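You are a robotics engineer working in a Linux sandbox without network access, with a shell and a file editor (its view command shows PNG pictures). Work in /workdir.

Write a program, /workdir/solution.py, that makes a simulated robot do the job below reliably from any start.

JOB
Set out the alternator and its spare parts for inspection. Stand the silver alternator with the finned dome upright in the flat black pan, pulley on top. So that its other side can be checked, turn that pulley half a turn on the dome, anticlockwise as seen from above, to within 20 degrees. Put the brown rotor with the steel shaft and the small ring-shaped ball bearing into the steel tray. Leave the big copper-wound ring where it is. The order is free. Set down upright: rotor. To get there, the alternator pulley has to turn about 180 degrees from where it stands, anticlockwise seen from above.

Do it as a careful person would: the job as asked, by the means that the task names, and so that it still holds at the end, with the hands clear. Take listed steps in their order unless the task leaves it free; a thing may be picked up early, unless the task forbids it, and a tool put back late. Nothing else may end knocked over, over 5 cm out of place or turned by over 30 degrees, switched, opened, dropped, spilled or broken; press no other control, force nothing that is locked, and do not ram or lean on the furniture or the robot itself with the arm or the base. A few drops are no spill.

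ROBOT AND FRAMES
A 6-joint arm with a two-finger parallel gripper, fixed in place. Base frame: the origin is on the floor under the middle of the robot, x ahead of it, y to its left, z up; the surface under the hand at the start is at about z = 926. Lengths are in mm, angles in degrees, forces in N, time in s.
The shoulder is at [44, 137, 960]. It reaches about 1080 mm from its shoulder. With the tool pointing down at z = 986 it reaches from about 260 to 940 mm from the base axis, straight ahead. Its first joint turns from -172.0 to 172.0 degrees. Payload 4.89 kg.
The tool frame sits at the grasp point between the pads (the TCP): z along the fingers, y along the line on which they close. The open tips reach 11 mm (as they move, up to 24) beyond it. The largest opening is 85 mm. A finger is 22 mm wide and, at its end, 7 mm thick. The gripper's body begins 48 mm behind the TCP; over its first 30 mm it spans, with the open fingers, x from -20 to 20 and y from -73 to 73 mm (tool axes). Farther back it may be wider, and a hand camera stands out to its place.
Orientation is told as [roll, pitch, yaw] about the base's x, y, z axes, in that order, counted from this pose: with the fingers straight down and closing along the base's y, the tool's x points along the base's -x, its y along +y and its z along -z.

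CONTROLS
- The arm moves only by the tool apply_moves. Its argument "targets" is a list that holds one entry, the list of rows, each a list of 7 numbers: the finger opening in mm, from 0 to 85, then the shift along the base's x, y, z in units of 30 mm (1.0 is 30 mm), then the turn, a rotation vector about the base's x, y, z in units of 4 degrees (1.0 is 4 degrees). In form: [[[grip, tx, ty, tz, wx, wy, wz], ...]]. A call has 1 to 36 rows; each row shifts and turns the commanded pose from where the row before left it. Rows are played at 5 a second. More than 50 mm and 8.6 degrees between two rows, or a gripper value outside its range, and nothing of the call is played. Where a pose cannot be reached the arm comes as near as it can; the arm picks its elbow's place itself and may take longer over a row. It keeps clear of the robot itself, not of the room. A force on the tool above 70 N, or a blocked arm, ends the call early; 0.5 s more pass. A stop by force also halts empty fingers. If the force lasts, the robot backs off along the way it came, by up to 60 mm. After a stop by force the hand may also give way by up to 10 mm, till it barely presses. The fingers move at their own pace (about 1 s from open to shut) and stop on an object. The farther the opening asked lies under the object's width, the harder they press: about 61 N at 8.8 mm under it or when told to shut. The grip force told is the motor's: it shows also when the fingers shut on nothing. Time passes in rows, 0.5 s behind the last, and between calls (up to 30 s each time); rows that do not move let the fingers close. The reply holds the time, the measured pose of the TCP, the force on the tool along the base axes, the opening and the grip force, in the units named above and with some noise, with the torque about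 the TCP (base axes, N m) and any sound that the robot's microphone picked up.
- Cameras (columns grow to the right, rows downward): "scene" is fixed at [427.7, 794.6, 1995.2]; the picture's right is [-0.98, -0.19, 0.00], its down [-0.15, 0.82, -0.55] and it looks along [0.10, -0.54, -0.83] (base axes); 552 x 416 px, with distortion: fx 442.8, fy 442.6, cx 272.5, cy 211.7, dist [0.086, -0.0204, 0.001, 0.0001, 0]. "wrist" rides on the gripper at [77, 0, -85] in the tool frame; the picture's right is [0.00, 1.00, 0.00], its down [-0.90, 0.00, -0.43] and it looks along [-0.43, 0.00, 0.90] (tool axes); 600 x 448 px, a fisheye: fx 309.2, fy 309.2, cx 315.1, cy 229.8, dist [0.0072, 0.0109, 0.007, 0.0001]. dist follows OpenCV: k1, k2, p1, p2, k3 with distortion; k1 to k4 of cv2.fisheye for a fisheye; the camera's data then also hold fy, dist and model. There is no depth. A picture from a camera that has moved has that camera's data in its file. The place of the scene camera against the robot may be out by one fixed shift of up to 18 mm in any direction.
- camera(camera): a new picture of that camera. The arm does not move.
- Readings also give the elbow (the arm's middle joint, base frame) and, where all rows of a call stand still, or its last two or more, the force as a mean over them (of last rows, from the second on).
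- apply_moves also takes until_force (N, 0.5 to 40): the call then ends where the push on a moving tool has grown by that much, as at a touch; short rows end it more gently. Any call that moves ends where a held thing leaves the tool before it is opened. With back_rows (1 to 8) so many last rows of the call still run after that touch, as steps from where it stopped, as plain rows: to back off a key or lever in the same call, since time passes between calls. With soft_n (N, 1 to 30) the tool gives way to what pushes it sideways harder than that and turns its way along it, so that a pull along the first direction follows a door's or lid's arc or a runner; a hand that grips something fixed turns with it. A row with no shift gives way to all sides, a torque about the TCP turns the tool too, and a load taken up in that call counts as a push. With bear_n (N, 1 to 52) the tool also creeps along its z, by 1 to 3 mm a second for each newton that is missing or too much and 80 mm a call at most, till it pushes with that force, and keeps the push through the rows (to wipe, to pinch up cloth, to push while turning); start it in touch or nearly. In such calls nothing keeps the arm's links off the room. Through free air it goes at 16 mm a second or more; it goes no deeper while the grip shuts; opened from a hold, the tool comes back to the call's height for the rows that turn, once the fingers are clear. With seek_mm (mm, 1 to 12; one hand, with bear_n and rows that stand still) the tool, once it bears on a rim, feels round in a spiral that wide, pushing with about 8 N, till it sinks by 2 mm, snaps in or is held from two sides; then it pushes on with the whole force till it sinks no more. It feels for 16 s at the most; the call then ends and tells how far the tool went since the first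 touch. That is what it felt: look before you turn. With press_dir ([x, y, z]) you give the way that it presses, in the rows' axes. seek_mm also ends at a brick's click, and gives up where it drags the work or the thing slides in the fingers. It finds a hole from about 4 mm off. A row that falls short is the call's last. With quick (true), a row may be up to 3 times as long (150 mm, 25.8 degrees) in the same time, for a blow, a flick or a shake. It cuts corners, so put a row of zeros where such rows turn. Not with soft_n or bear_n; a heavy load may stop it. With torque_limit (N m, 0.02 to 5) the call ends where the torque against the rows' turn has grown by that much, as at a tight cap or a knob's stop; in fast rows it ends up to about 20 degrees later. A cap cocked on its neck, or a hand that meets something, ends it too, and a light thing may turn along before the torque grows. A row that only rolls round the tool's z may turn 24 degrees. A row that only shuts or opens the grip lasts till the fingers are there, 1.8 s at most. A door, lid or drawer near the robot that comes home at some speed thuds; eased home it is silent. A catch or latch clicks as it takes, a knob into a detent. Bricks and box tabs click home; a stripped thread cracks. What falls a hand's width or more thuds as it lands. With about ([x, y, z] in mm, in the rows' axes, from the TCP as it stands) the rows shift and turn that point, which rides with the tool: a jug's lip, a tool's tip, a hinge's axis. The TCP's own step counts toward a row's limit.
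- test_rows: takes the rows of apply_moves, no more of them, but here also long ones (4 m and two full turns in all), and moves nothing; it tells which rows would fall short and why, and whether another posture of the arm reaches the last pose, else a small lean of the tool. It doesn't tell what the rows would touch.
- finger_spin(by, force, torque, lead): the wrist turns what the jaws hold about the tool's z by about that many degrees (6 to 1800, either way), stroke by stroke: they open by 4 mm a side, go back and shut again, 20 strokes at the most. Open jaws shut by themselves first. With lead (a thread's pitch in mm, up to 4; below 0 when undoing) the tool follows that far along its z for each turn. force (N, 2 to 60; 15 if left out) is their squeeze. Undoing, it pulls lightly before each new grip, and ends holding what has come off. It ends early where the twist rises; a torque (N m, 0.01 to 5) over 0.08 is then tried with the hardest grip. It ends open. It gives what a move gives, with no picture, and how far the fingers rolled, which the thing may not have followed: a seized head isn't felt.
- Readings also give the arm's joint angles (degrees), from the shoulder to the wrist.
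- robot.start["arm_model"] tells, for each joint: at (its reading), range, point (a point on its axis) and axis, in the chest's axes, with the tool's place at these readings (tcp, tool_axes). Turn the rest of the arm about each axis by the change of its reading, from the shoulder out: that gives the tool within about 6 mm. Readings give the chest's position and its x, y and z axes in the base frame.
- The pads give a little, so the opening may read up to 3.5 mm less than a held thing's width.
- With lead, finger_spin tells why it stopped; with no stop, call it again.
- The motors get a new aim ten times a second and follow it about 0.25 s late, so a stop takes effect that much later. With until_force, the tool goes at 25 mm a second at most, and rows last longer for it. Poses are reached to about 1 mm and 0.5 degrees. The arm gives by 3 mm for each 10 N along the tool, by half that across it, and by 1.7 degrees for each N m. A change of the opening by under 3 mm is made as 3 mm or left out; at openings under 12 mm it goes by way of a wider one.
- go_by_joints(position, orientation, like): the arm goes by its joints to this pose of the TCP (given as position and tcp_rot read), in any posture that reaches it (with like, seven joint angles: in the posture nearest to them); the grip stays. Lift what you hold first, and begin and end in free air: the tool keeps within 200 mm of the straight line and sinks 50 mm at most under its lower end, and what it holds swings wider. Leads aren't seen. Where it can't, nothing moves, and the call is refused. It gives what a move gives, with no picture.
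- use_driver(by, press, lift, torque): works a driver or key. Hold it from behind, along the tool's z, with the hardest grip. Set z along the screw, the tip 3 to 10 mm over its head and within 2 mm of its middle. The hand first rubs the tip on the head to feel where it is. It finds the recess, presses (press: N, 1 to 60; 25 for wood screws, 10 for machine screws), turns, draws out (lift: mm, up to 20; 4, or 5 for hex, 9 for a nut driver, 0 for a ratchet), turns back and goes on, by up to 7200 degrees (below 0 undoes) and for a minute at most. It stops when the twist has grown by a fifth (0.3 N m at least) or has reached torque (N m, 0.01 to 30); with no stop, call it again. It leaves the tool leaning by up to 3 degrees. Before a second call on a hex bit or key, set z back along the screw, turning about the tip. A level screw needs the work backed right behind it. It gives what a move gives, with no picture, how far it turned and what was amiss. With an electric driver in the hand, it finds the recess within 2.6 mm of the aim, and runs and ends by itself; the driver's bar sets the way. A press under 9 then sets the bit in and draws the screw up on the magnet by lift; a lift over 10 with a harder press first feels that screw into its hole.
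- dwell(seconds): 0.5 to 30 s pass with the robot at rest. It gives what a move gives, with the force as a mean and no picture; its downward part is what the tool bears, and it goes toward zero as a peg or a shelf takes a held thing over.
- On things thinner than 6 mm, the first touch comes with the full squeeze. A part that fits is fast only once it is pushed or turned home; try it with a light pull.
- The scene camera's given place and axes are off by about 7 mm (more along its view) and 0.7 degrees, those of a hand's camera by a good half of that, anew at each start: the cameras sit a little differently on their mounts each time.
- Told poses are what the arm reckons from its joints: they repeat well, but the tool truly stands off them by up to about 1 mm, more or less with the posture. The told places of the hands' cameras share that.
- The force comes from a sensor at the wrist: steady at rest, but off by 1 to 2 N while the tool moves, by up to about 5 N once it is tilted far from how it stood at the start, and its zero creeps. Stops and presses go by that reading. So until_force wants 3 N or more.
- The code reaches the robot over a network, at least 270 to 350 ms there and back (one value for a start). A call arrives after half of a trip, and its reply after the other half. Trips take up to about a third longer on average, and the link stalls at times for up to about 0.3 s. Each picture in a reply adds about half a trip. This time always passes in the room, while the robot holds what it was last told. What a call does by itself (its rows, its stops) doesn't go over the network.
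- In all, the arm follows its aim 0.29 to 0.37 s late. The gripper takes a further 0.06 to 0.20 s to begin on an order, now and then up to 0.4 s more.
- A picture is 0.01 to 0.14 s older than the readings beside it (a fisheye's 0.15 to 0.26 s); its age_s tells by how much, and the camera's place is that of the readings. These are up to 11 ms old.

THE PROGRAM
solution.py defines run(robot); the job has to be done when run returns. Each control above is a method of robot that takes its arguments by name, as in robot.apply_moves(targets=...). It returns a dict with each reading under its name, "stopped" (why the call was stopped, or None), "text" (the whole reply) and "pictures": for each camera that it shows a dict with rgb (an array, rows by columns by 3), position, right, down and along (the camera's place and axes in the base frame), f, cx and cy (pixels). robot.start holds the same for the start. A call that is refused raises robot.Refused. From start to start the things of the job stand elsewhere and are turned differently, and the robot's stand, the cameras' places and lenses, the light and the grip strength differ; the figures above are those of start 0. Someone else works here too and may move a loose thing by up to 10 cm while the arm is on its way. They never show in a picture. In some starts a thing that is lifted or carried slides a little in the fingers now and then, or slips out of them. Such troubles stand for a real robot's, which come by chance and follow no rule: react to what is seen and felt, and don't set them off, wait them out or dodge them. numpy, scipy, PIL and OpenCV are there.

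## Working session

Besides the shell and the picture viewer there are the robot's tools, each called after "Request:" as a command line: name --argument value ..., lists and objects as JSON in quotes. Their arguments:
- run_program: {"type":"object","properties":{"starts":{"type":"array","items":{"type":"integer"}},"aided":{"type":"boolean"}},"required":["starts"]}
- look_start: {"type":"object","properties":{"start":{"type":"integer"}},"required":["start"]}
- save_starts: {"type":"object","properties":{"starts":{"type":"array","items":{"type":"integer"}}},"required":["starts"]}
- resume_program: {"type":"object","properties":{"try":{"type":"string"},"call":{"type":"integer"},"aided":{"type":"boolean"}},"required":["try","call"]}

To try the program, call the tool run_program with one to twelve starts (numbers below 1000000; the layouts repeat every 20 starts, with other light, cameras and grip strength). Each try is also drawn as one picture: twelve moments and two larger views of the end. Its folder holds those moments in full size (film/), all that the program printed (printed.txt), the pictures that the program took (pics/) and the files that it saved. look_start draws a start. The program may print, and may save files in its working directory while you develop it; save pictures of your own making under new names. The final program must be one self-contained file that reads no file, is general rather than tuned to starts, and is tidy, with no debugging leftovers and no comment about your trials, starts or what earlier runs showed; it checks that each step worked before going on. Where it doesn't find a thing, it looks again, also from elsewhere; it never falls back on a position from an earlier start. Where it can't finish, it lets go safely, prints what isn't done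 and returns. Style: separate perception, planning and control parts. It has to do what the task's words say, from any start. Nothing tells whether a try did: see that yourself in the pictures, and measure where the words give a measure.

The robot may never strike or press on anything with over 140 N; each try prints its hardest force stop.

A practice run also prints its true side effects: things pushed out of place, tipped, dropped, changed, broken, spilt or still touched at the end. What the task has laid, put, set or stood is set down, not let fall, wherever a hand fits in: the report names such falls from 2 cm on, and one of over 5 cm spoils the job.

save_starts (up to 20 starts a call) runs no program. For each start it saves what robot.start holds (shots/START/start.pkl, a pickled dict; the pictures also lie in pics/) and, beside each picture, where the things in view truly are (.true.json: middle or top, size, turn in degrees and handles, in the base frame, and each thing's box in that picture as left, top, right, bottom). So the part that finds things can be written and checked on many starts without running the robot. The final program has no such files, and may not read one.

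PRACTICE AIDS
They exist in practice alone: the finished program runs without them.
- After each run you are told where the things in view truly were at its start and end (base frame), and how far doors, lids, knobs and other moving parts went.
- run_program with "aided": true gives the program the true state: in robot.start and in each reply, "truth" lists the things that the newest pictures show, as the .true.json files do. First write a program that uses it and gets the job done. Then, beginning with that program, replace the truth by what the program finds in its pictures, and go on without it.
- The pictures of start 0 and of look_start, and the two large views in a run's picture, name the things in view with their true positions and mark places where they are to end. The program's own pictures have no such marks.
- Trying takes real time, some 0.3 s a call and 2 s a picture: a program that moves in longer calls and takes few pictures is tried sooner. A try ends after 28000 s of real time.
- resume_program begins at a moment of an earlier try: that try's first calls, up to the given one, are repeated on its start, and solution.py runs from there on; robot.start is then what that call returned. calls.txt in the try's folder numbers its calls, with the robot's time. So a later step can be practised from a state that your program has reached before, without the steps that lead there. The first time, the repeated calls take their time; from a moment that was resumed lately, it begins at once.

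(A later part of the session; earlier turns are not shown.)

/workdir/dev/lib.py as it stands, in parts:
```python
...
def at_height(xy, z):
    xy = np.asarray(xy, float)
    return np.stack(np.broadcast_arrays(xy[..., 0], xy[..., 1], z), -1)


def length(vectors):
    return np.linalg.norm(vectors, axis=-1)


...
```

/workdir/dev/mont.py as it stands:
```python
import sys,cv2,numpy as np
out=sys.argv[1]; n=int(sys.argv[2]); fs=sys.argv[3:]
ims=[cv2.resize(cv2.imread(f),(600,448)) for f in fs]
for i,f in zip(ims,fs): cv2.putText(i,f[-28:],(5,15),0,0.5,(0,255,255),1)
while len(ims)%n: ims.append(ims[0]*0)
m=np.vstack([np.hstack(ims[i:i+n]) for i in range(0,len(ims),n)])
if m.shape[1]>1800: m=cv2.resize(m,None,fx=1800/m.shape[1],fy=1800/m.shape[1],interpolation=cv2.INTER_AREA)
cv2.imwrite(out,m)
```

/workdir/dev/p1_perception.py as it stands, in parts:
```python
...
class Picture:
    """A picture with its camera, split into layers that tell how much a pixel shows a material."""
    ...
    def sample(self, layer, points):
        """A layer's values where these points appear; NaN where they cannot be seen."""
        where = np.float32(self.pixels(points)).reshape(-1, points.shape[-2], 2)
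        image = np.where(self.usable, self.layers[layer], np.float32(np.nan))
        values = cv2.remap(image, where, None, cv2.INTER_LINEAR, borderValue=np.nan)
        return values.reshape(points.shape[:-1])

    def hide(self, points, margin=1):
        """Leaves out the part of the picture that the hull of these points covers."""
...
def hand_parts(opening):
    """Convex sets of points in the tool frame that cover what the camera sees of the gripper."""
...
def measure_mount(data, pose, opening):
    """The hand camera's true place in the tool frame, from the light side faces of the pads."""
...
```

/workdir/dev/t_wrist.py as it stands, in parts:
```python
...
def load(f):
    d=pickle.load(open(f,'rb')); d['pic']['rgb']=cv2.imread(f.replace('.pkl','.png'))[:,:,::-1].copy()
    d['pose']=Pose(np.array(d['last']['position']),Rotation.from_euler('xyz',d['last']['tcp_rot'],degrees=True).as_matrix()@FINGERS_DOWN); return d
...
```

Request:
run_program --starts '[0,1,2,4,10,17,19,12]' --aided true

```text
start 0: the program ran to its end; ended at 340 s after 140 calls; force stops 0; side effects: none; picture: runs/010_start0/film.png
truly, at the start (base frame, mm): alternator middle [390.0, 358.0, 990.0], turned -170.0 degrees; drip pan top [912.0, 382.0, 930.0], turned 76.0 degrees; alternator pulley middle [390.0, 358.0, 1069.0], turned to -0.0 degrees (shut 0.0, open 360.0); alternator rotor middle [394.0, 86.0, 970.0], turned 142.0 degrees; tray far top [982.0, -117.0, 930.0], turned -13.0 degrees; ball bearing middle [717.0, -178.0, 933.0], turned -8.0 degrees; stator winding middle [602.0, -51.0, 957.0], turned 94.0 degrees
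truly, at the end (base frame, mm): alternator middle [873.0, 305.0, 994.0], turned 155.0 degrees; drip pan top [912.0, 382.0, 930.0], turned 76.0 degrees; alternator pulley middle [873.0, 305.0, 1073.0], turned to 181.8 degrees (shut 0.0, open 360.0); alternator rotor middle [1005.0, -124.0, 974.0], turned 127.0 degrees; tray far top [982.0, -117.0, 930.0], turned -13.0 degrees; ball bearing middle [916.0, -103.0, 937.0], turned -35.0 degrees; drip pan middle [912.0, 382.0, 941.0], turned 76.0 degrees
truly, parts that move: alternator pulley turns from 0 (shut) to 360 (open) degrees: -0 at the start, -0 to 181.8 on the way, 181.8 at the end
All is set out.

start 1: the program ran to its end; ended at 750 s after 348 calls; force stops 0; side effects: drip pan tipped; drip pan was pushed out of place; picture: runs/010_start1/film.png
truly, at the start (base frame, mm): alternator middle [461.0, -856.0, 992.0], turned 166.0 degrees; drip pan top [228.0, -535.0, 932.0], turned -140.0 degrees; alternator pulley middle [461.0, -856.0, 1071.0], turned to -0.0 degrees (shut 0.0, open 360.0); alternator rotor middle [704.0, -670.0, 972.0], turned 43.0 degrees; tray far top [557.0, -211.0, 932.0], turned -52.0 degrees; ball bearing middle [843.0, -347.0, 934.0], turned -176.0 degrees
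truly, at the end (base frame, mm): alternator middle [222.0, -534.0, 992.0], turned 163.0 degrees; alternator pulley middle [222.0, -534.0, 1071.0], turned to 184.4 degrees (shut 0.0, open 360.0); alternator rotor middle [567.0, -222.0, 976.0], turned 98.0 degrees; tray far top [557.0, -211.0, 932.0], turned -52.0 degrees; ball bearing middle [514.0, -157.0, 938.0], turned -162.0 degrees
truly, parts that move: alternator pulley turns from 0 (shut) to 360 (open) degrees: -0 at the start, -1 to 184.4 on the way, 184.4 at the end
Setback in putting the bearing into the tray: the fingers closed to 0 mm, which is not the bearing.
Setback in standing the alternator in the pan: the alternator slipped out of the fingers.
Setback in standing the alternator in the pan: the pan was not found.
Setback in standing the alternator in the pan: the pan was not found.
Setback in standing the alternator in the pan: the pan was not found.
Setback in standing the alternator in the pan: the pan was not found.
Setback in standing the alternator in the pan: the pan was not found.
Setback in standing the alternator in the pan: the pan was not found.
Not done: standing the alternator in the pan.

start 2: the program ran to its end; ended at 854 s after 397 calls; force stops 0; side effects: none; picture: runs/010_start2/film.png
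truly, at the start (base frame, mm): alternator middle [417.0, 383.0, 991.0], turned 21.0 degrees; drip pan top [887.0, 227.0, 931.0], turned -177.0 degrees; alternator pulley middle [417.0, 383.0, 1071.0], turned to -0.0 degrees (shut 0.0, open 360.0); alternator rotor middle [497.0, 5.0, 972.0], turned -22.0 degrees; tray far top [914.0, -168.0, 931.0], turned 119.0 degrees; ball bearing middle [602.0, -316.0, 934.0], turned -114.0 degrees; stator winding middle [571.0, -201.0, 958.0], turned 89.0 degrees
truly, at the end (base frame, mm): alternator middle [827.0, 211.0, 995.0], turned 24.0 degrees; drip pan top [887.0, 227.0, 931.0], turned -177.0 degrees; alternator pulley middle [827.0, 211.0, 1075.0], turned to 175.7 degrees (shut 0.0, open 360.0); alternator rotor middle [917.0, -173.0, 976.0], turned -61.0 degrees; tray far top [914.0, -168.0, 931.0], turned 119.0 degrees; ball bearing middle [882.0, -108.0, 938.0], turned -85.0 degrees; drip pan middle [887.0, 227.0, 942.0], turned -177.0 degrees
truly, parts that move: alternator pulley turns from 0 (shut) to 360 (open) degrees: -0 at the start, -0 to 175.8 on the way, 175.7 at the end; bench two vise screw handle turns from 0 (shut) to 6480 (open) degrees: 2160 at the start, 2160 to 2160 on the way, 2160 at the end; bench two vise jaw slides from 0 (shut) to 90 (open) mm: 30 at the start, 30 to 30 on the way, 30 at the end
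Setback in putting the bearing into the tray: the bearing was not found.
Setback in putting the bearing into the tray: the bearing was not found.
Setback in putting the bearing into the tray: the bearing was not found.
Setback in putting the bearing into the tray: the bearing was not found.
Setback in putting the bearing into the tray: the bearing was not found.
Setback in putting the bearing into the tray: the bearing was not found.
Not done: putting the bearing into the tray.

start 4: the program ran to its end; ended at 335 s after 146 calls; force stops 0; side effects: none; picture: runs/010_start4/film.png
truly, at the start (base frame, mm): alternator middle [446.0, -912.0, 1003.0], turned -53.0 degrees; drip pan top [115.0, -657.0, 943.0], turned -146.0 degrees; alternator pulley middle [446.0, -912.0, 1082.0], turned to -0.0 degrees (shut 0.0, open 360.0); alternator rotor middle [633.0, -740.0, 983.0], turned 94.0 degrees; tray far top [486.0, -339.0, 943.0], turned 42.0 degrees; ball bearing middle [785.0, -386.0, 945.0], turned 169.0 degrees; drip pan middle [115.0, -657.0, 954.0], turned -146.0 degrees
truly, at the end (base frame, mm): alternator middle [120.0, -651.0, 1007.0], turned -59.0 degrees; alternator pulley middle [120.0, -651.0, 1086.0], turned to 185.0 degrees (shut 0.0, open 360.0); alternator rotor middle [499.0, -329.0, 987.0], turned 72.0 degrees; ball bearing middle [438.0, -385.0, 949.0], turned 136.0 degrees; drip pan middle [115.0, -657.0, 954.0], turned -146.0 degrees
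truly, parts that move: alternator pulley turns from 0 (shut) to 360 (open) degrees: -0 at the start, -0 to 185 on the way, 185 at the end
Setback in putting the bearing into the tray: the fingers closed to 0 mm, which is not the bearing.
All is set out.

start 10: the program ran to its end; ended at 799 s after 377 calls; force stops 0; side effects: drip pan was pushed out of place; picture: runs/010_start10/film.png
truly, at the start (base frame, mm): alternator middle [931.0, -578.0, 987.0], turned 31.0 degrees; drip pan top [572.0, -473.0, 927.0], turned -178.0 degrees; alternator pulley middle [931.0, -578.0, 1067.0], turned to -0.0 degrees (shut 0.0, open 360.0); alternator rotor middle [621.0, -207.0, 968.0], turned -98.0 degrees; tray far top [540.0, 86.0, 927.0], turned -92.0 degrees; ball bearing middle [865.0, 102.0, 930.0], turned -95.0 degrees; steel parts tray middle [540.0, 86.0, 943.0], turned -92.0 degrees
truly, at the end (base frame, mm): alternator middle [574.0, -475.0, 991.0], turned 51.0 degrees; drip pan top [486.0, -463.0, 927.0], turned 175.0 degrees; alternator pulley middle [574.0, -475.0, 1071.0], turned to 178.5 degrees (shut 0.0, open 360.0); alternator rotor middle [542.0, 70.0, 972.0], turned -82.0 degrees; drip pan middle [486.0, -463.0, 938.0], turned 175.0 degrees
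truly, parts that move: alternator pulley turns from 0 (shut) to 360 (open) degrees: -0 at the start, -15.8 to 178.5 on the way, 178.5 at the end
Setback in putting the bearing into the tray: the bearing was not found.
Setback in putting the bearing into the tray: the bearing was not found.
Setback in putting the bearing into the tray: the bearing was not found.
Setback in putting the bearing into the tray: the bearing was not found.
Setback in putting the bearing into the tray: the bearing was not found.
Setback in putting the bearing into the tray: the bearing was not found.
Not done: putting the bearing into the tray.

start 17: the program ran to its end; ended at 307 s after 130 calls; force stops 0; side effects: none; picture: runs/010_start17/film.png
truly, at the start (base frame, mm): alternator middle [345.0, -871.0, 985.0], turned 36.0 degrees; drip pan top [97.0, -630.0, 925.0], turned -143.0 degrees; alternator pulley middle [345.0, -871.0, 1064.0], turned to -0.0 degrees (shut 0.0, open 360.0); alternator rotor middle [775.0, -717.0, 966.0], turned 43.0 degrees; tray far top [549.0, -279.0, 925.0], turned 126.0 degrees; ball bearing middle [888.0, -328.0, 928.0], turned -146.0 degrees; drip pan middle [97.0, -630.0, 936.0], turned -143.0 degrees
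truly, at the end (base frame, mm): alternator middle [98.0, -623.0, 989.0], turned 32.0 degrees; alternator pulley middle [98.0, -623.0, 1068.0], turned to 184.8 degrees (shut 0.0, open 360.0); alternator rotor middle [560.0, -291.0, 970.0], turned 96.0 degrees; tray far top [549.0, -279.0, 925.0], turned 126.0 degrees; ball bearing middle [510.0, -224.0, 932.0], turned -159.0 degrees; drip pan middle [97.0, -631.0, 936.0], turned -143.0 degrees
truly, parts that move: alternator pulley turns from 0 (shut) to 360 (open) degrees: -0 at the start, -0 to 184.8 on the way, 184.8 at the end
All is set out.

start 19: the program ran to its end; ended at 768 s after 358 calls; force stops 0; side effects: none; picture: runs/010_start19/film.png
truly, at the start (base frame, mm): alternator middle [586.0, -852.0, 993.0], turned -13.0 degrees; drip pan top [300.0, -515.0, 933.0], turned -125.0 degrees; alternator pulley middle [586.0, -852.0, 1072.0], turned to -0.0 degrees (shut 0.0, open 360.0); alternator rotor middle [714.0, -560.0, 973.0], turned -166.0 degrees; tray far top [603.0, -184.0, 933.0], turned 31.0 degrees; ball bearing middle [1034.0, -339.0, 936.0], turned 114.0 degrees; drip pan middle [300.0, -515.0, 944.0], turned -125.0 degrees; steel parts tray middle [603.0, -184.0, 949.0], turned 31.0 degrees
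truly, at the end (base frame, mm): alternator middle [303.0, -513.0, 997.0], turned -31.0 degrees; alternator pulley middle [303.0, -513.0, 1076.0], turned to 181.8 degrees (shut 0.0, open 360.0); alternator rotor middle [591.0, -192.0, 977.0], turned -149.0 degrees; tray far top [603.0, -184.0, 933.0], turned 31.0 degrees; ball bearing middle [649.0, -155.0, 940.0], turned 111.0 degrees; drip pan middle [300.0, -514.0, 944.0], turned -125.0 degrees
truly, parts that move: alternator pulley turns from 0 (shut) to 360 (open) degrees: -0 at the start, -0 to 181.8 on the way, 181.8 at the end
Setback in putting the bearing into the tray: the bearing was not found.
Setback in putting the bearing into the tray: the bearing was not found.
Setback in putting the bearing into the tray: the bearing was not found.
Setback in putting the bearing into the tray: the bearing was not found.
Setback in putting the bearing into the tray: the bearing was not found.
Setback in putting the bearing into the tray: the bearing was not found.
Not done: putting the bearing into the tray.

start 12: the program ran to its end; ended at 1095 s after 527 calls; force stops 0; side effects: bearing small tipped; drip pan tipped; drip pan on the floor; drip pan was pushed out of place; picture: runs/010_start12/film.png
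truly, at the start (base frame, mm): alternator middle [684.0, -838.0, 990.0], turned 142.0 degrees; drip pan top [381.0, -464.0, 930.0], turned -130.0 degrees; alternator pulley middle [684.0, -838.0, 1069.0], turned to -0.0 degrees (shut 0.0, open 360.0); alternator rotor middle [715.0, -534.0, 971.0], turned -90.0 degrees; tray far top [568.0, -128.0, 930.0], turned 70.0 degrees; ball bearing middle [738.0, -272.0, 933.0], turned 154.0 degrees; steel parts tray middle [568.0, -128.0, 946.0], turned 70.0 degrees
truly, at the end (base frame, mm): alternator middle [378.0, -466.0, 990.0], turned 149.0 degrees; alternator pulley middle [378.0, -466.0, 1069.0], turned to 185.1 degrees (shut 0.0, open 360.0); alternator rotor middle [568.0, -130.0, 975.0], turned -90.0 degrees; tray far top [568.0, -128.0, 930.0], turned 70.0 degrees; ball bearing middle [561.0, -200.0, 937.0], turned -48.0 degrees
truly, parts that move: alternator pulley turns from 0 (shut) to 360 (open) degrees: -0 at the start, -0 to 185.1 on the way, 185.1 at the end
Setback in putting the bearing into the tray: the fingers closed to 0 mm, which is not the bearing.
Setback in putting the bearing into the tray: the bearing slipped out of the fingers.
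Setback in putting the bearing into the tray: the bearing was not found.
Setback in putting the bearing into the tray: the bearing was not found.
Setback in putting the bearing into the tray: the bearing was not found.
Setback in standing the alternator in the pan: the pan was not found.
Setback in standing the alternator in the pan: the pan was not found.
Setback in standing the alternator in the pan: the pan was not found.
Setback in putting the bearing into the tray: the bearing was not found.
Setback in putting the bearing into the tray: the bearing was not found.
Setback in putting the bearing into the tray: the bearing was not found.
Setback in standing the alternator in the pan: the pan was not found.
Setback in standing the alternator in the pan: the pan was not found.
Setback in standing the alternator in the pan: the pan was not found.
Not done: putting the bearing into the tray, standing the alternator in the pan.
```

```bash
cd /workdir && for s in 1 10 12 4; do echo == $s; grep -A19 -m1 "transfer ('alternator" runs/010_start$s/log.txt | sed 's/np.float64//g; s/np.int64//g; s/the force on the tool changed by as much as was asked//' | grep -v camera | cut -c1-270 | sed -n '1p;5,$p'; done
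```

```text
== 1
   >> transfer ('alternator', (Grasp(xy=array([ 460., -856.]), heading=(-60), lean=(27)), (27.089621424731895)), None)
106 apply 3  t 256.9 [459.7, -855.9, 1078.0] [-0.2, 27.2, 120.2] F [0.58, 1.29, 0.04] T [-0.31, -0.02, -0.06] w 58.0 58.5  
   >> take_hold ('alternator', Grasp(xy=array([ 460.1, -856.5]), heading=(-60), lean=(27)))
107 apply 10  t 260.0 [461.1, -857.9, 1104.5] [-0.1, 26.3, 120.2] F [0.9, 0.9, -46.4] T [-0.15, 0.15, -0.07] w 58.0 57.7  
      TRUE alternator [462.0, -858.0, 1018.0, 166.0, 1, 0]
      TRUE alternator pulley [462.0, -858.0, 1097.0, 0, 0, -0.4]
108 apply 3  t 261.6 [460.9, -857.5, 1105.7] [-0.1, 26.3, 120.2] F [0.94, 1.25, -45.25] T [-0.17, 0.15, -0.09] w 58.0 58.4  
109 apply 22  t 263.4 [437.3, -824.8, 1124.4] [0.1, 27.1, 119.9] F [0.9, 1.3, -0.7] T [-0.21, 0.1, -0.09] w 5.2 1.1 stopped in row 4: the held thing left the tool; the commanded pose is now the measured one 
      TRUE alternator [463.0, -859.0, 992.0, 166.0, 0, 0]
      TRUE alternator pulley [463.0, -859.0, 1071.0, 0, 0, -1.0]
110 apply 3  t 265.0 [437.2, -824.6, 1124.5] [0.1, 27.1, 119.9] F [1.27, 1.29, -0.61] T [-0.24, 0.14, -0.11] w 0.0 45.5  
PRINT Setback in standing the alternator in the pan: the alternator slipped out of the fingers.
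111 apply 3  t 267.8 [437.2, -824.6, 1124.5] [0.1, 27.1, 119.9] F [1.29, 1.28, -0.64] T [-0.22, 0.17, -0.12] w 85.1 0.2  
112 apply 7  t 270.2 [421.3, -796.6, 1186.9] [0.1, 27.1, 119.9] F [1.2, 1.0, -0.4] T [-0.17, 0.15, -0.1] w 85.1 0.1  
113 apply 18  t 274.9 [186.3, -579.9, 1289.8] [0.2, 10.2, -130.1] F [1.0, 0.8, -0.6] T [-0.1, 0.15, 0.01] w 85.1 0.0  
114 apply 3  t 276.5 [185.8, -580.1, 1289.6] [0.1, 10.2, -130.1] F [0.98, 0.57, -0.16] T [-0.08, 0.16, 0.01] w 85.1 0.0  
== 10
   >> transfer ('alternator', (Grasp(xy=array([ 931.7, -579.3]), heading=(-30), lean=(51)), (52.33311904074498)), None)
89 apply 3  t 196.8 [926.9, -576.2, 1073.6] [0.0, 51.0, 150.1] F [0.6, -2.51, 4.55] T [0.28, 0.27, 0.17] w 60.0 45.5  
   >> take_hold ('alternator', Grasp(xy=array([ 932. , -579.5]), heading=(-30), lean=(51)))
90 apply 10  t 199.8 [927.9, -576.9, 1096.3] [-0.4, 49.5, 149.8] F [1.5, -2.2, -43.3] T [0.42, 0.5, 0.14] w 60.0 46.8  
      TRUE alternator [931.0, -578.0, 1007.0, 30.0, 1, 0]
      TRUE alternator pulley [931.0, -579.0, 1086.0, 0, 0, 1.7]
91 apply 3  t 201.4 [928.1, -577.0, 1097.5] [-0.3, 49.7, 149.9] F [0.49, -1.98, -41.06] T [0.47, 0.57, 0.14] w 59.7 46.5  
92 apply 21  t 207.7 [568.9, -473.7, 1118.9] [-0.7, 50.3, 151.8] F [1.0, -2.2, -41.1] T [0.48, 0.73, 0.15] w 59.7 45.9  
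      TRUE alternator [575.0, -475.0, 1029.0, 49.0, 2, 0]
      TRUE drip pan [486.0, -463.0, 927.0, 175.0, 0, 0]
      TRUE alternator pulley [572.0, -475.0, 1109.0, 0, 0, -14.7]
93 apply 3  t 209.3 [569.0, -473.6, 1118.8] [-0.8, 50.3, 151.7] F [0.76, -2.43, -41.21] T [0.53, 0.74, 0.2] w 59.7 46.2  
   >> container_moved False
95 apply 25 {'until_force': 20} t 213.5 [569.0, -472.8, 1081.5] [-0.1, 50.4, 152.3] F [1.9, -1.4, -33.4] T [0.39, 0.82, 0.19] w 59.7 46.1 stopped in row 14: ; the commanded pose now lies on the row's line, as far along as the tool got 
      TRUE alternator [573.0, -474.0, 992.0, 50.0, 0, 0]
== 12
   >> transfer ('alternator', (Grasp(xy=array([ 684.2, -839.4]), heading=(-50), lean=(51)), (52.24125360190119)), None)
101 apply 3  t 233.5 [679.8, -835.0, 1074.3] [0.1, 51.2, 130.2] F [-0.36, 3.62, 1.91] T [0.19, 0.24, -0.14] w 58.5 47.7  
   >> take_hold ('alternator', Grasp(xy=array([ 684.5, -839.6]), heading=(-50), lean=(51)))
102 apply 10  t 236.5 [680.2, -836.4, 1097.4] [-0.2, 49.5, 130.0] F [-0.7, 3.1, -43.6] T [0.07, 0.27, -0.15] w 58.5 46.9  
      TRUE alternator [685.0, -839.0, 1012.0, 141.0, 1, 0]
      TRUE alternator pulley [684.0, -839.0, 1091.0, 0, 0, 1.6]
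103 apply 3  t 238.1 [680.7, -836.4, 1097.2] [-0.4, 50.0, 129.9] F [-0.35, 3.69, -43.47] T [0.04, 0.34, -0.23] w 58.5 46.7  
104 apply 26  t 244.5 [372.5, -462.1, 1117.4] [-0.6, 50.4, 139.8] F [-0.3, 3.9, -44.1] T [0.0, 0.44, -0.26] w 58.1 45.4  
      TRUE alternator [379.0, -467.0, 1024.0, 149.0, 3, 0]
      TRUE alternator pulley [376.0, -464.0, 1103.0, 0, 0, 5.8]
105 apply 3  t 247.1 [371.7, -462.6, 1121.1] [-0.5, 50.3, 139.9] F [-0.52, 3.63, -43.54] T [0.09, 0.44, -0.24] w 58.1 46.0  ['heard: thud']
      TRUE alternator [378.0, -467.0, 1027.0, 149.0, 3, 0]
      TRUE alternator pulley [375.0, -465.0, 1106.0, 0, 0, 5.8]
   >> container_moved False
107 apply 25 {'until_force': 20} t 251.3 [372.8, -462.3, 1084.7] [-0.4, 50.4, 139.9] F [-1.1, 3.3, -42.1] T [0.04, 0.37, -0.16] w 58.1 45.3 stopped in row 13: ; the commanded pose now lies on the row's line, as far along as the tool got 
== 4
   >> transfer ('alternator', (Grasp(xy=array([ 446.2, -913.3]), heading=(-60), lean=(39)), (39.551212605212015)), None)
106 apply 3  t 246.6 [445.1, -911.8, 1090.8] [0.0, 39.0, 120.0] F [-1.6, -0.95, -0.77] T [-0.08, -0.09, -0.01] w 59.3 52.4  
   >> take_hold ('alternator', Grasp(xy=array([ 446.5, -913.4]), heading=(-60), lean=(39)))
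107 apply 10  t 249.6 [446.5, -913.2, 1115.7] [-0.3, 37.9, 119.8] F [0.5, -1.2, -47.6] T [-0.09, -0.03, -0.03] w 59.3 52.9  
      TRUE alternator [448.0, -913.0, 1028.0, -54.0, 0, 0]
      TRUE alternator pulley [447.0, -913.0, 1107.0, 0, 0, 2.5]
108 apply 3  t 251.3 [446.6, -912.9, 1116.3] [-0.4, 37.9, 119.8] F [0.11, -0.5, -46.34] T [0.01, -0.02, 0.0] w 59.3 52.6  
109 apply 23  t 257.9 [119.0, -651.9, 1135.0] [-0.5, 38.4, 112.6] F [0.2, -0.4, -46.7] T [-0.02, 0.01, -0.02] w 59.3 51.9  
      TRUE alternator [121.0, -652.0, 1046.0, -61.0, 1, 0]
      TRUE alternator pulley [120.0, -652.0, 1126.0, 0, 0, 3.1]
110 apply 3  t 259.6 [118.9, -652.0, 1135.4] [-0.5, 38.4, 112.6] F [0.19, -0.5, -46.57] T [0.0, 0.02, -0.03] w 59.3 51.8  
   >> container_moved False
112 apply 25 {'until_force': 20} t 264.1 [119.1, -651.0, 1095.8] [0.3, 39.0, 113.3] F [1.0, 0.1, -38.3] T [-0.19, 0.16, 0.0] w 58.9 51.2 stopped in row 15: ; the commanded pose now lies on the row's line, as far along as the tool got 
      TRUE alternator [120.0, -651.0, 1007.0, -60.0, 0, 0]
      TRUE alternator pulley [120.0, -651.0, 1086.0, 0, 0, 2.2]
```

```bash
cd /workdir && for s in 1 4 12; do echo == $s; grep -A9 -m1 "transfer ('bearing" runs/010_start$s/log.txt | sed 's/np.float64//g; s/np.int64//g; s/the force on the tool changed by as much as was asked//' | cut -c1-150; done; grep -B3 -A3 "left the tool" runs/010_start12/log.txt | cut -c1-220; grep "TRUE ball" runs/010_start12/log.txt; F=""; for s in 2 10 19 12; do for n in $(grep -B1 "study ('bearing', False" runs/010_start$s/log.txt | grep -B1 -E "ERR', array\(\[ ?-?[0-9]\.[0-9]? ?, +-?[0-9]\." | grep camera | head -2 | cut -d' ' -f1); do F="$F runs/010_start$s/v$(printf %03d $n)_wrist.png"; done; done; echo $F; python dev/mont.py /tmp/m.png 3 $F
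```

```text
== 1
   >> transfer ('bearing', (Grasp(xy=array([ 842.3, -347. ]), heading=(-50), lean=(0)), (0.6942222533197534)), None)
41 apply 6  t 107.9 [842.4, -346.7, 1019.2] [-0.1, 0.2, 130.2] F [0.1, 0.9, 0.5] T [-0.14, 0.03, 0.01] w 85.1 0.0  
42 apply 3  t 109.6 [842.5, -346.6, 1019.4] [-0.1, 0.2, 130.2] F [0.12, 0.81, 0.47] T [-0.13, 0.04, 0.01] w 85.1 0.0  
43 camera {'camera': 'wrist'}
44 apply 14 {'until_force': 10} t 114.0 [842.4, -346.4, 949.7] [-0.1, 0.2, 130.2] F [0.1, 0.1, 0.6] T [-0.02, 0.01, 0.02] w 66.4 0.2  
      TRUE ball bearing [795.0, -414.0, 934.0, -160.0, 0, 0]
45 apply 3  t 116.8 [842.5, -346.7, 950.9] [0.1, 0.1, 130.2] F [-0.14, 0.04, 2.08] T [-0.04, 0.06, 0.04] w 0.0 46.3  
46 apply 3  t 119.5 [842.8, -347.1, 949.6] [0.0, 0.0, 130.2] F [0.77, 0.41, 0.87] T [-0.03, 0.09, 0.01] w 66.1 0.1  
47 apply 7  t 121.9 [843.2, -347.3, 1020.1] [-0.1, 0.1, 130.2] F [0.3, 0.1, -0.1] T [-0.02, 0.05, -0.01] w 66.1 0.1  
PRINT Setback in putting the bearing into the tray: the fingers closed to 0 mm, which is not the bearing.
== 4
   >> transfer ('bearing', (Grasp(xy=array([ 785.9, -387.3]), heading=(-80), lean=(0)), (2.805044754125714)), None)
41 apply 6  t 101.5 [786.0, -387.4, 1032.9] [0.4, 0.1, 100.2] F [-0.2, -0.1, 0.0] T [0.01, -0.03, 0.01] w 85.0 0.1  
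42 apply 3  t 103.2 [785.8, -387.4, 1032.8] [0.4, 0.1, 100.2] F [-0.23, -0.21, 0.07] T [0.01, -0.01, 0.01] w 85.0 0.0  
43 camera {'camera': 'wrist'}
44 apply 15 {'until_force': 10} t 107.8 [785.7, -387.4, 962.4] [0.0, 0.0, 99.7] F [0.2, -0.1, -0.2] T [0.02, 0.02, 0.01] w 66.3 0.1  
      TRUE ball bearing [759.0, -340.0, 945.0, 169.0, 0, 0]
45 apply 3  t 110.2 [786.0, -387.3, 963.3] [0.0, 0.0, 99.7] F [0.68, 0.06, 1.54] T [0.0, -0.02, 0.0] w 0.0 43.4  
46 apply 3  t 113.1 [786.2, -387.0, 962.8] [0.0, 0.0, 99.7] F [-0.05, -0.17, 0.97] T [0.05, -0.01, 0.01] w 66.3 0.0  
47 apply 7  t 115.5 [785.8, -387.0, 1032.8] [0.0, 0.0, 99.7] F [0.3, -0.1, -0.3] T [0.02, 0.04, -0.02] w 66.3 0.0  
PRINT Setback in putting the bearing into the tray: the fingers closed to 0 mm, which is not the bearing.
== 12
   >> transfer ('bearing', (Grasp(xy=array([ 738.3, -273.5]), heading=(-60), lean=(0)), (3.0545741809608495)), None)
41 apply 6  t 99.7 [738.1, -273.8, 1018.3] [-0.2, 0.1, 119.7] F [-0.6, 0.7, 0.0] T [-0.12, -0.06, 0.0] w 85.1 0.0  
42 apply 3  t 101.3 [738.0, -273.4, 1018.4] [-0.1, 0.1, 119.8] F [-0.03, 0.91, -0.23] T [-0.14, -0.01, 0.01] w 85.1 0.0  
43 camera {'camera': 'wrist'}
44 apply 14 {'until_force': 10} t 105.7 [738.0, -273.3, 948.0] [-0.1, 0.1, 119.8] F [0.0, 0.5, -0.5] T [-0.1, 0.0, 0.01] w 66.1 0.1  
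      TRUE ball bearing [679.0, -268.0, 933.0, 153.0, 0, 0]
45 apply 3  t 108.5 [737.3, -273.5, 949.7] [0.0, 0.1, 119.8] F [-1.74, 0.04, 2.27] T [-0.03, -0.06, 0.01] w 0.0 39.4  
46 apply 3  t 111.1 [737.6, -273.6, 948.0] [-0.1, 0.0, 119.9] F [-0.65, 0.91, 0.68] T [-0.18, -0.12, -0.01] w 66.5 0.0  
47 apply 7  t 113.5 [737.7, -273.6, 1018.3] [-0.1, 0.1, 119.9] F [-0.4, 1.0, -0.6] T [-0.17, -0.03, -0.03] w 66.5 0.1  
PRINT Setback in putting the bearing into the tray: the fingers closed to 0 mm, which is not the bearing.
62 apply 5  t 142.7 [679.6, -270.1, 958.6] [0.1, -0.3, 104.8] F [-0.4, 0.1, -1.5] T [-0.03, -0.06, -0.02] w 47.9 47.4  
      TRUE ball bearing [680.0, -268.0, 942.0, 153.0, 0, 0]
63 apply 3  t 144.3 [679.7, -270.1, 958.6] [0.1, -0.3, 104.8] F [-0.44, 0.32, -1.37] T [-0.09, -0.08, -0.01] w 47.9 46.9  
64 apply 9  t 147.4 [546.3, -193.8, 1004.9] [-0.2, 0.0, 89.9] F [-0.1, 1.0, 0.2] T [-0.13, 0.01, -0.01] w 17.5 1.0 stopped in row 9: the held thing left the tool; the commanded pose is now the measured one 
      TRUE ball bearing [561.0, -200.0, 937.0, -48.0, 180, 0]
65 apply 3  t 149.0 [546.6, -193.9, 1004.9] [-0.1, 0.0, 89.9] F [-0.1, 0.83, -0.05] T [-0.12, 0.0, -0.01] w 0.0 32.0  
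PRINT Setback in putting the bearing into the tray: the bearing slipped out of the fingers.
      TRUE ball bearing [738.0, -272.0, 933.0, 154.0, 0, 0]
      TRUE ball bearing [679.0, -268.0, 933.0, 153.0, 0, 0]
      TRUE ball bearing [680.0, -268.0, 942.0, 153.0, 0, 0]
      TRUE ball bearing [561.0, -200.0, 937.0, -48.0, 180, 0]
runs/010_start2/v143_wrist.png runs/010_start2/v146_wrist.png runs/010_start10/v121_wrist.png runs/010_start10/v124_wrist.png runs/010_start19/v121_wrist.png runs/010_start19/v124_wrist.png runs/010_start12/v132_wrist.png runs/010_start12/v135_wrist.png
```

View /tmp/m.png

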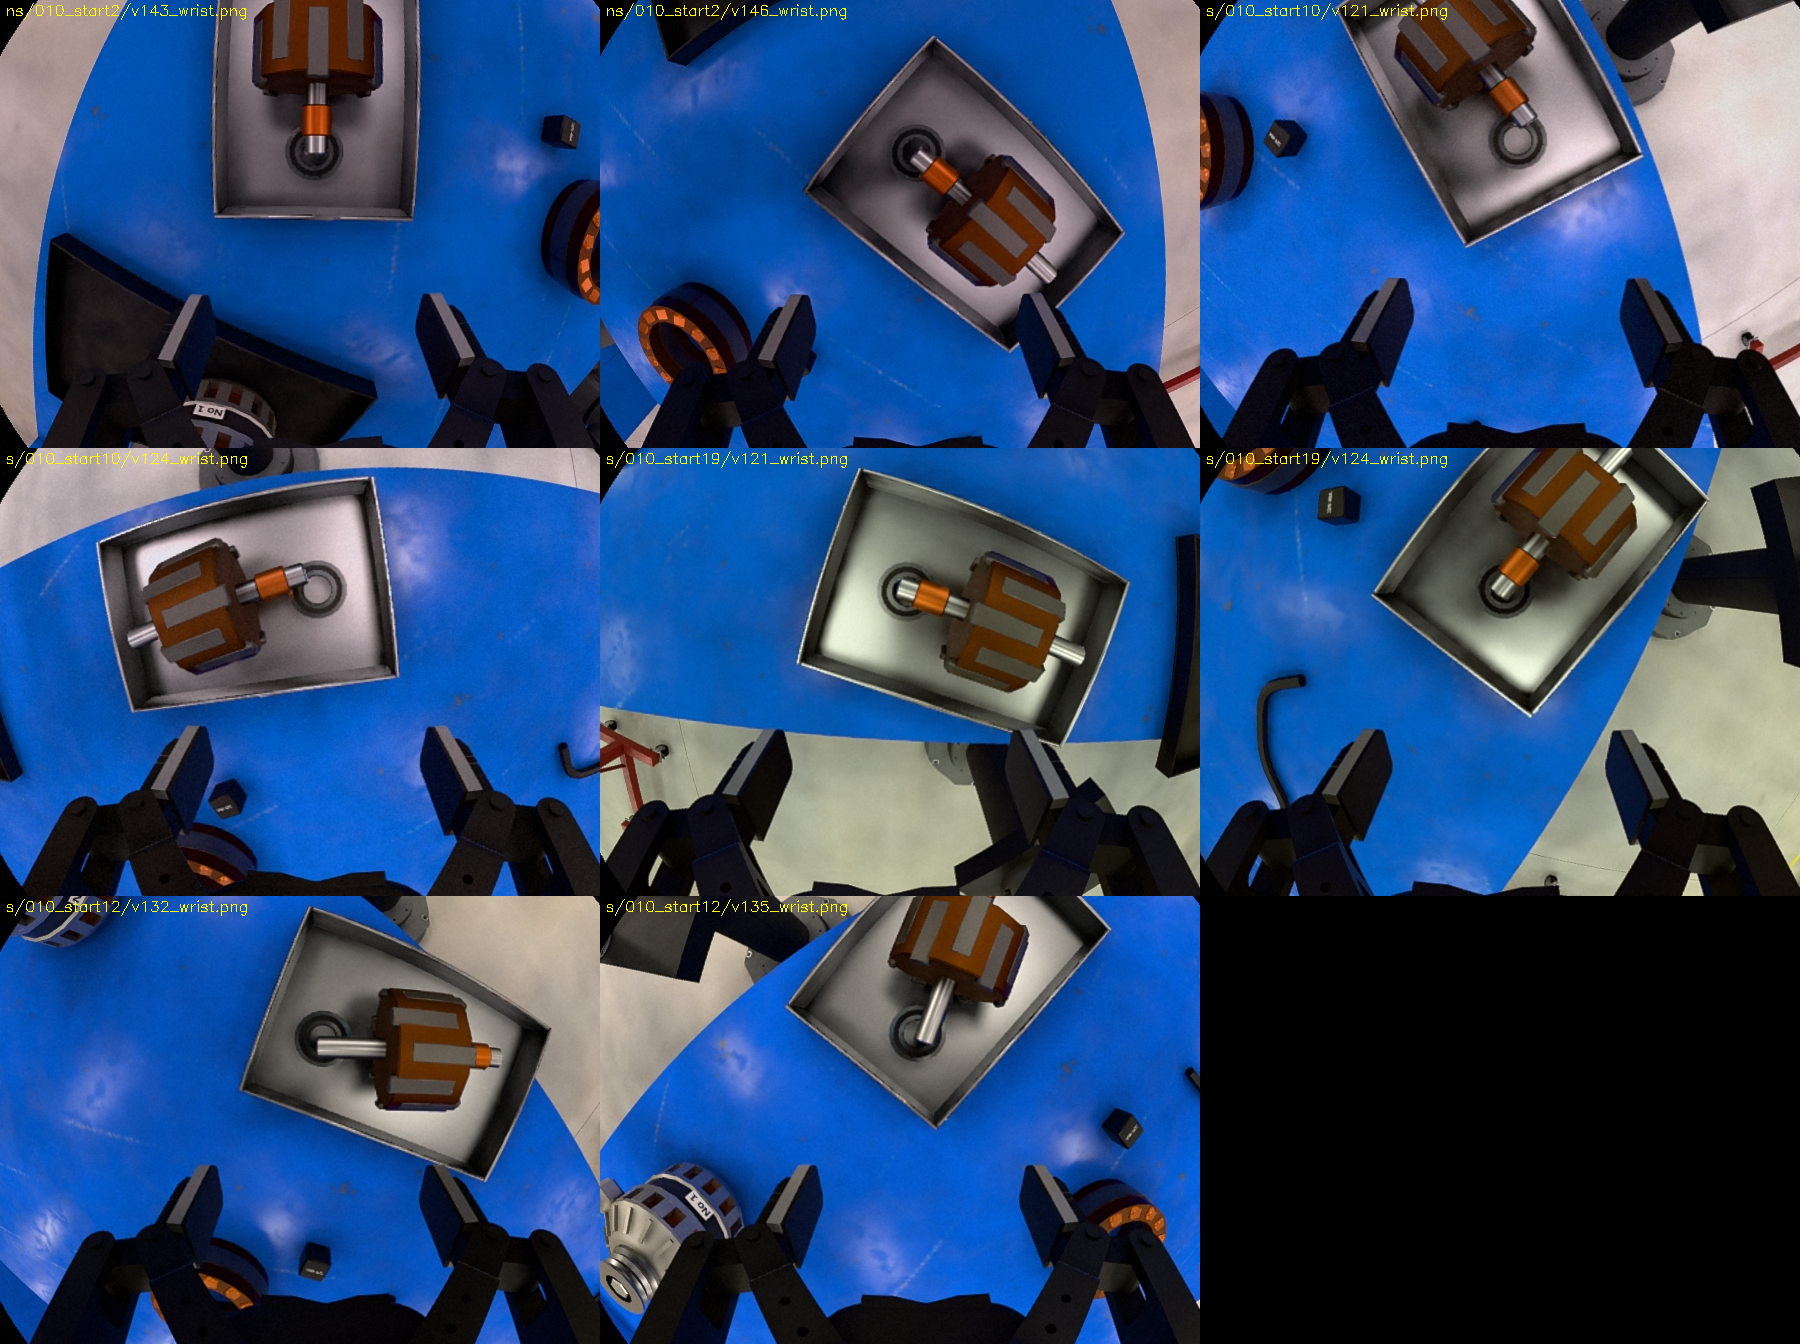

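```bash
cd /workdir && for s in 0 1 2 4 10 12 17 19; do echo -n "$s: "; grep -E "study \('alternator', True|TRUE alternator pulley" runs/010_start$s/log.txt | sed -E 's/.*TRUE.* ([-0-9.]+)\]/T\1/; s/.*study.*, ([-0-9.]+)\)$/m\1/' | tr '\n' ' '; grep feel_bench runs/010_start$s/log.txt | cut -c28-190; done
cat > dev/t_bias.py <<'E'
import sys; sys.path.insert(0,'/workdir/dev')
from t_wrist import *
from scipy.optimize import least_squares
def pic_of(d,m):
    pic=Picture(d['pic'],d['pose'].position+d['pose'].axes@m-d['pic']['position'])
    for part in hand_parts(d['last']['width']): pic.hide(d['pose'].position+part@d['pose'].axes.T,3)
    return pic
def mount_of(D): return np.median([m for m in (measure_mount(d['pic'],d['pose'],d['last']['width']) for d in D[1:4]) if m is not None],0)
if __name__=='__main__':
 R=[]
 for r in sorted(glob.glob(sys.argv[1])):
    D=[load(f) for f in sorted(glob.glob(r+'/v*wrist.pkl'))[:36]]; m=mount_of(D); obs=[]
    for d in D:
        if d['last']['width']<80: continue
        pic=pic_of(d,m)
        for n,tn,dz,fn,H in (('bearing','ball bearing',6.5,measure_bearing,13),('alternator','alternator pulley',15,measure_alternator,158)):
            if tn not in d['truth']: continue
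            P=np.array(d['truth'][tn]['centre'])+[0,0,dz]
            if length(P-pic.position)>400 or np.isnan(pic.sample('red',P[None])).any(): continue
            p=fn(pic,P[:2],P[2]-H,15)
            if p: obs.append((d['pose'],P,(at_height(p.xy,P[2])-pic.position)@d['pose'].axes))
    def res(x):
        o=[]
        for pose,P,ray in obs:
            c=pose.position+pose.axes@(m+x[:3]); v=pose.axes@Rotation.from_rotvec(x[3:],degrees=True).apply(ray)
            o+=list((c+v*(P[2]-c[2])/v[2]-P)[:2])
        return o
    f=least_squares(res,np.zeros(6),loss='soft_l1'); R.append(f.x); print(r,len(obs),m,f.x,np.std(res(np.zeros(6))).round(2),f.fun.std().round(2))
 print(np.mean(R,0),np.std(R,0))
E
python dev/t_bias.py 'runs/010*'
```

```text
0: T-0.0 m0.0 m-1.6 T0.4 T0.4 T0.9 T5.4 m5.2 m5.4 T93.3 m92.0 T181.7 m180.8 m182.0 4(925.1604487197168), [926.0, 1054.0], [array([ 77.9,   0.2, -85.7]), array([ 78.2,   0. , -85.9])])
1: T-0.0 m0.0 m-0.2 T-0.4 T-1.0 m-1.3 T5.4 T11.2 T12.8 m12.2 m11.2 T183.9 m185.5 m184.9 m184.7 m183.5 4(926.0604487197168), [928.0, 1056.0], [array([ 78.5,   1.8, -81.7]), array([ 78.5,   1.8, -81.7])])
2: T-0.0 m0.0 m1.0 m1.7 T0.7 T0.8 T0.8 m3.1 m3.5 T175.8 m177.6 m178.0 m178.1 m179.0 4(926.8604487197168), [927.0, 1055.0], [array([ 81.8,  -0.4, -80.8]), array([ 82. ,  -0.2, -80.6])])
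4: T-0.0 m0.0 m-0.6 T2.5 T3.1 T2.2 T3.4 m1.4 m1.2 T184.7 m184.4 m185.2 4(938.6604487197168), [939.0, 1067.0], [array([ 73.8,   0.4, -79.3]), array([ 73.9,   0.4, -79.5])])
10: T-0.0 m0.0 m0.3 T1.7 T-14.7 T-15.6 m-16.0 m-14.6 T81.3 T178.5 m178.9 m178.3 m179.8 m180.2 4(922.9604487197169), [923.0, 1051.0], [array([ 74.4,  -0.6, -80.7]), array([ 74.4,  -0.3, -80.6])])
12: T-0.0 m0.0 m-0.2 T1.6 T5.8 T5.8 T5.6 T6.2 m7.4 m6.0 T184.9 m186.7 m185.1 m183.8 m184.3 4(924.8604487197168), [926.0, 1054.0], [array([ 74.7,  -2.8, -87.7]), array([ 75.1,  -2.5, -88. ])])
17: T-0.0 m0.0 m0.8 T2.0 T2.0 T2.0 T3.1 T4.2 m4.6 m3.1 T184.2 m184.9 m184.5 4(920.1604487197168), [921.0, 1049.0], [array([ 76.1,  -0.4, -83.7]), array([ 76.2,  -0.4, -83.6])])
19: T-0.0 m0.0 m-0.5 T0.6 T0.5 T0.4 m-1.3 m-0.8 T90.5 T181.3 m180.5 m180.6 m179.8 m180.8 4(927.2604487197168), [929.0, 1057.0], [array([ 72.6,   6.6, -75.9]), array([ 72.6,   6.7, -76.2])])
runs/010_start0 21 [ 78.2   0.  -85.8] [-1.2 -0.7 -4.3  0.1  0.6  0.1] 0.92 0.74
runs/010_start1 20 [ 78.5   1.8 -81.7] [ 1.  -0.9 -3.3 -0.3 -0.   0.5] 0.88 0.8
runs/010_start10 19 [ 74.4  -0.4 -80.6] [ 0.4 -0.2 -4.3  0.2 -0.3 -0.4] 1.47 0.41
runs/010_start12 20 [ 75.   -2.6 -88. ] [ 0.4 -0.8 -2.1 -0.2 -0.4  0.4] 1.25 0.55
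runs/010_start17 19 [ 76.1  -0.4 -83.7] [ 0.1  0.4 -2.2 -0.4 -0.1  0.6] 1.34 0.49
runs/010_start19 19 [ 72.6   6.7 -76.1] [ 1.1 -0.3 -2.2 -0.5 -0.1  0.3] 0.8 0.58
runs/010_start2 16 [ 81.8  -0.2 -80.6] [-0.7 -1.1 -2.3 -0.5  0.3 -0.4] 0.89 0.35
runs/010_start4 21 [ 73.8   0.4 -79.3] [-0.3 -1.3 -1.8 -0.4 -0.2 -0.3] 0.96 0.4
[ 0.1 -0.6 -2.8 -0.2 -0.   0.1] [0.7 0.5 1.  0.2 0.3 0.4]
```

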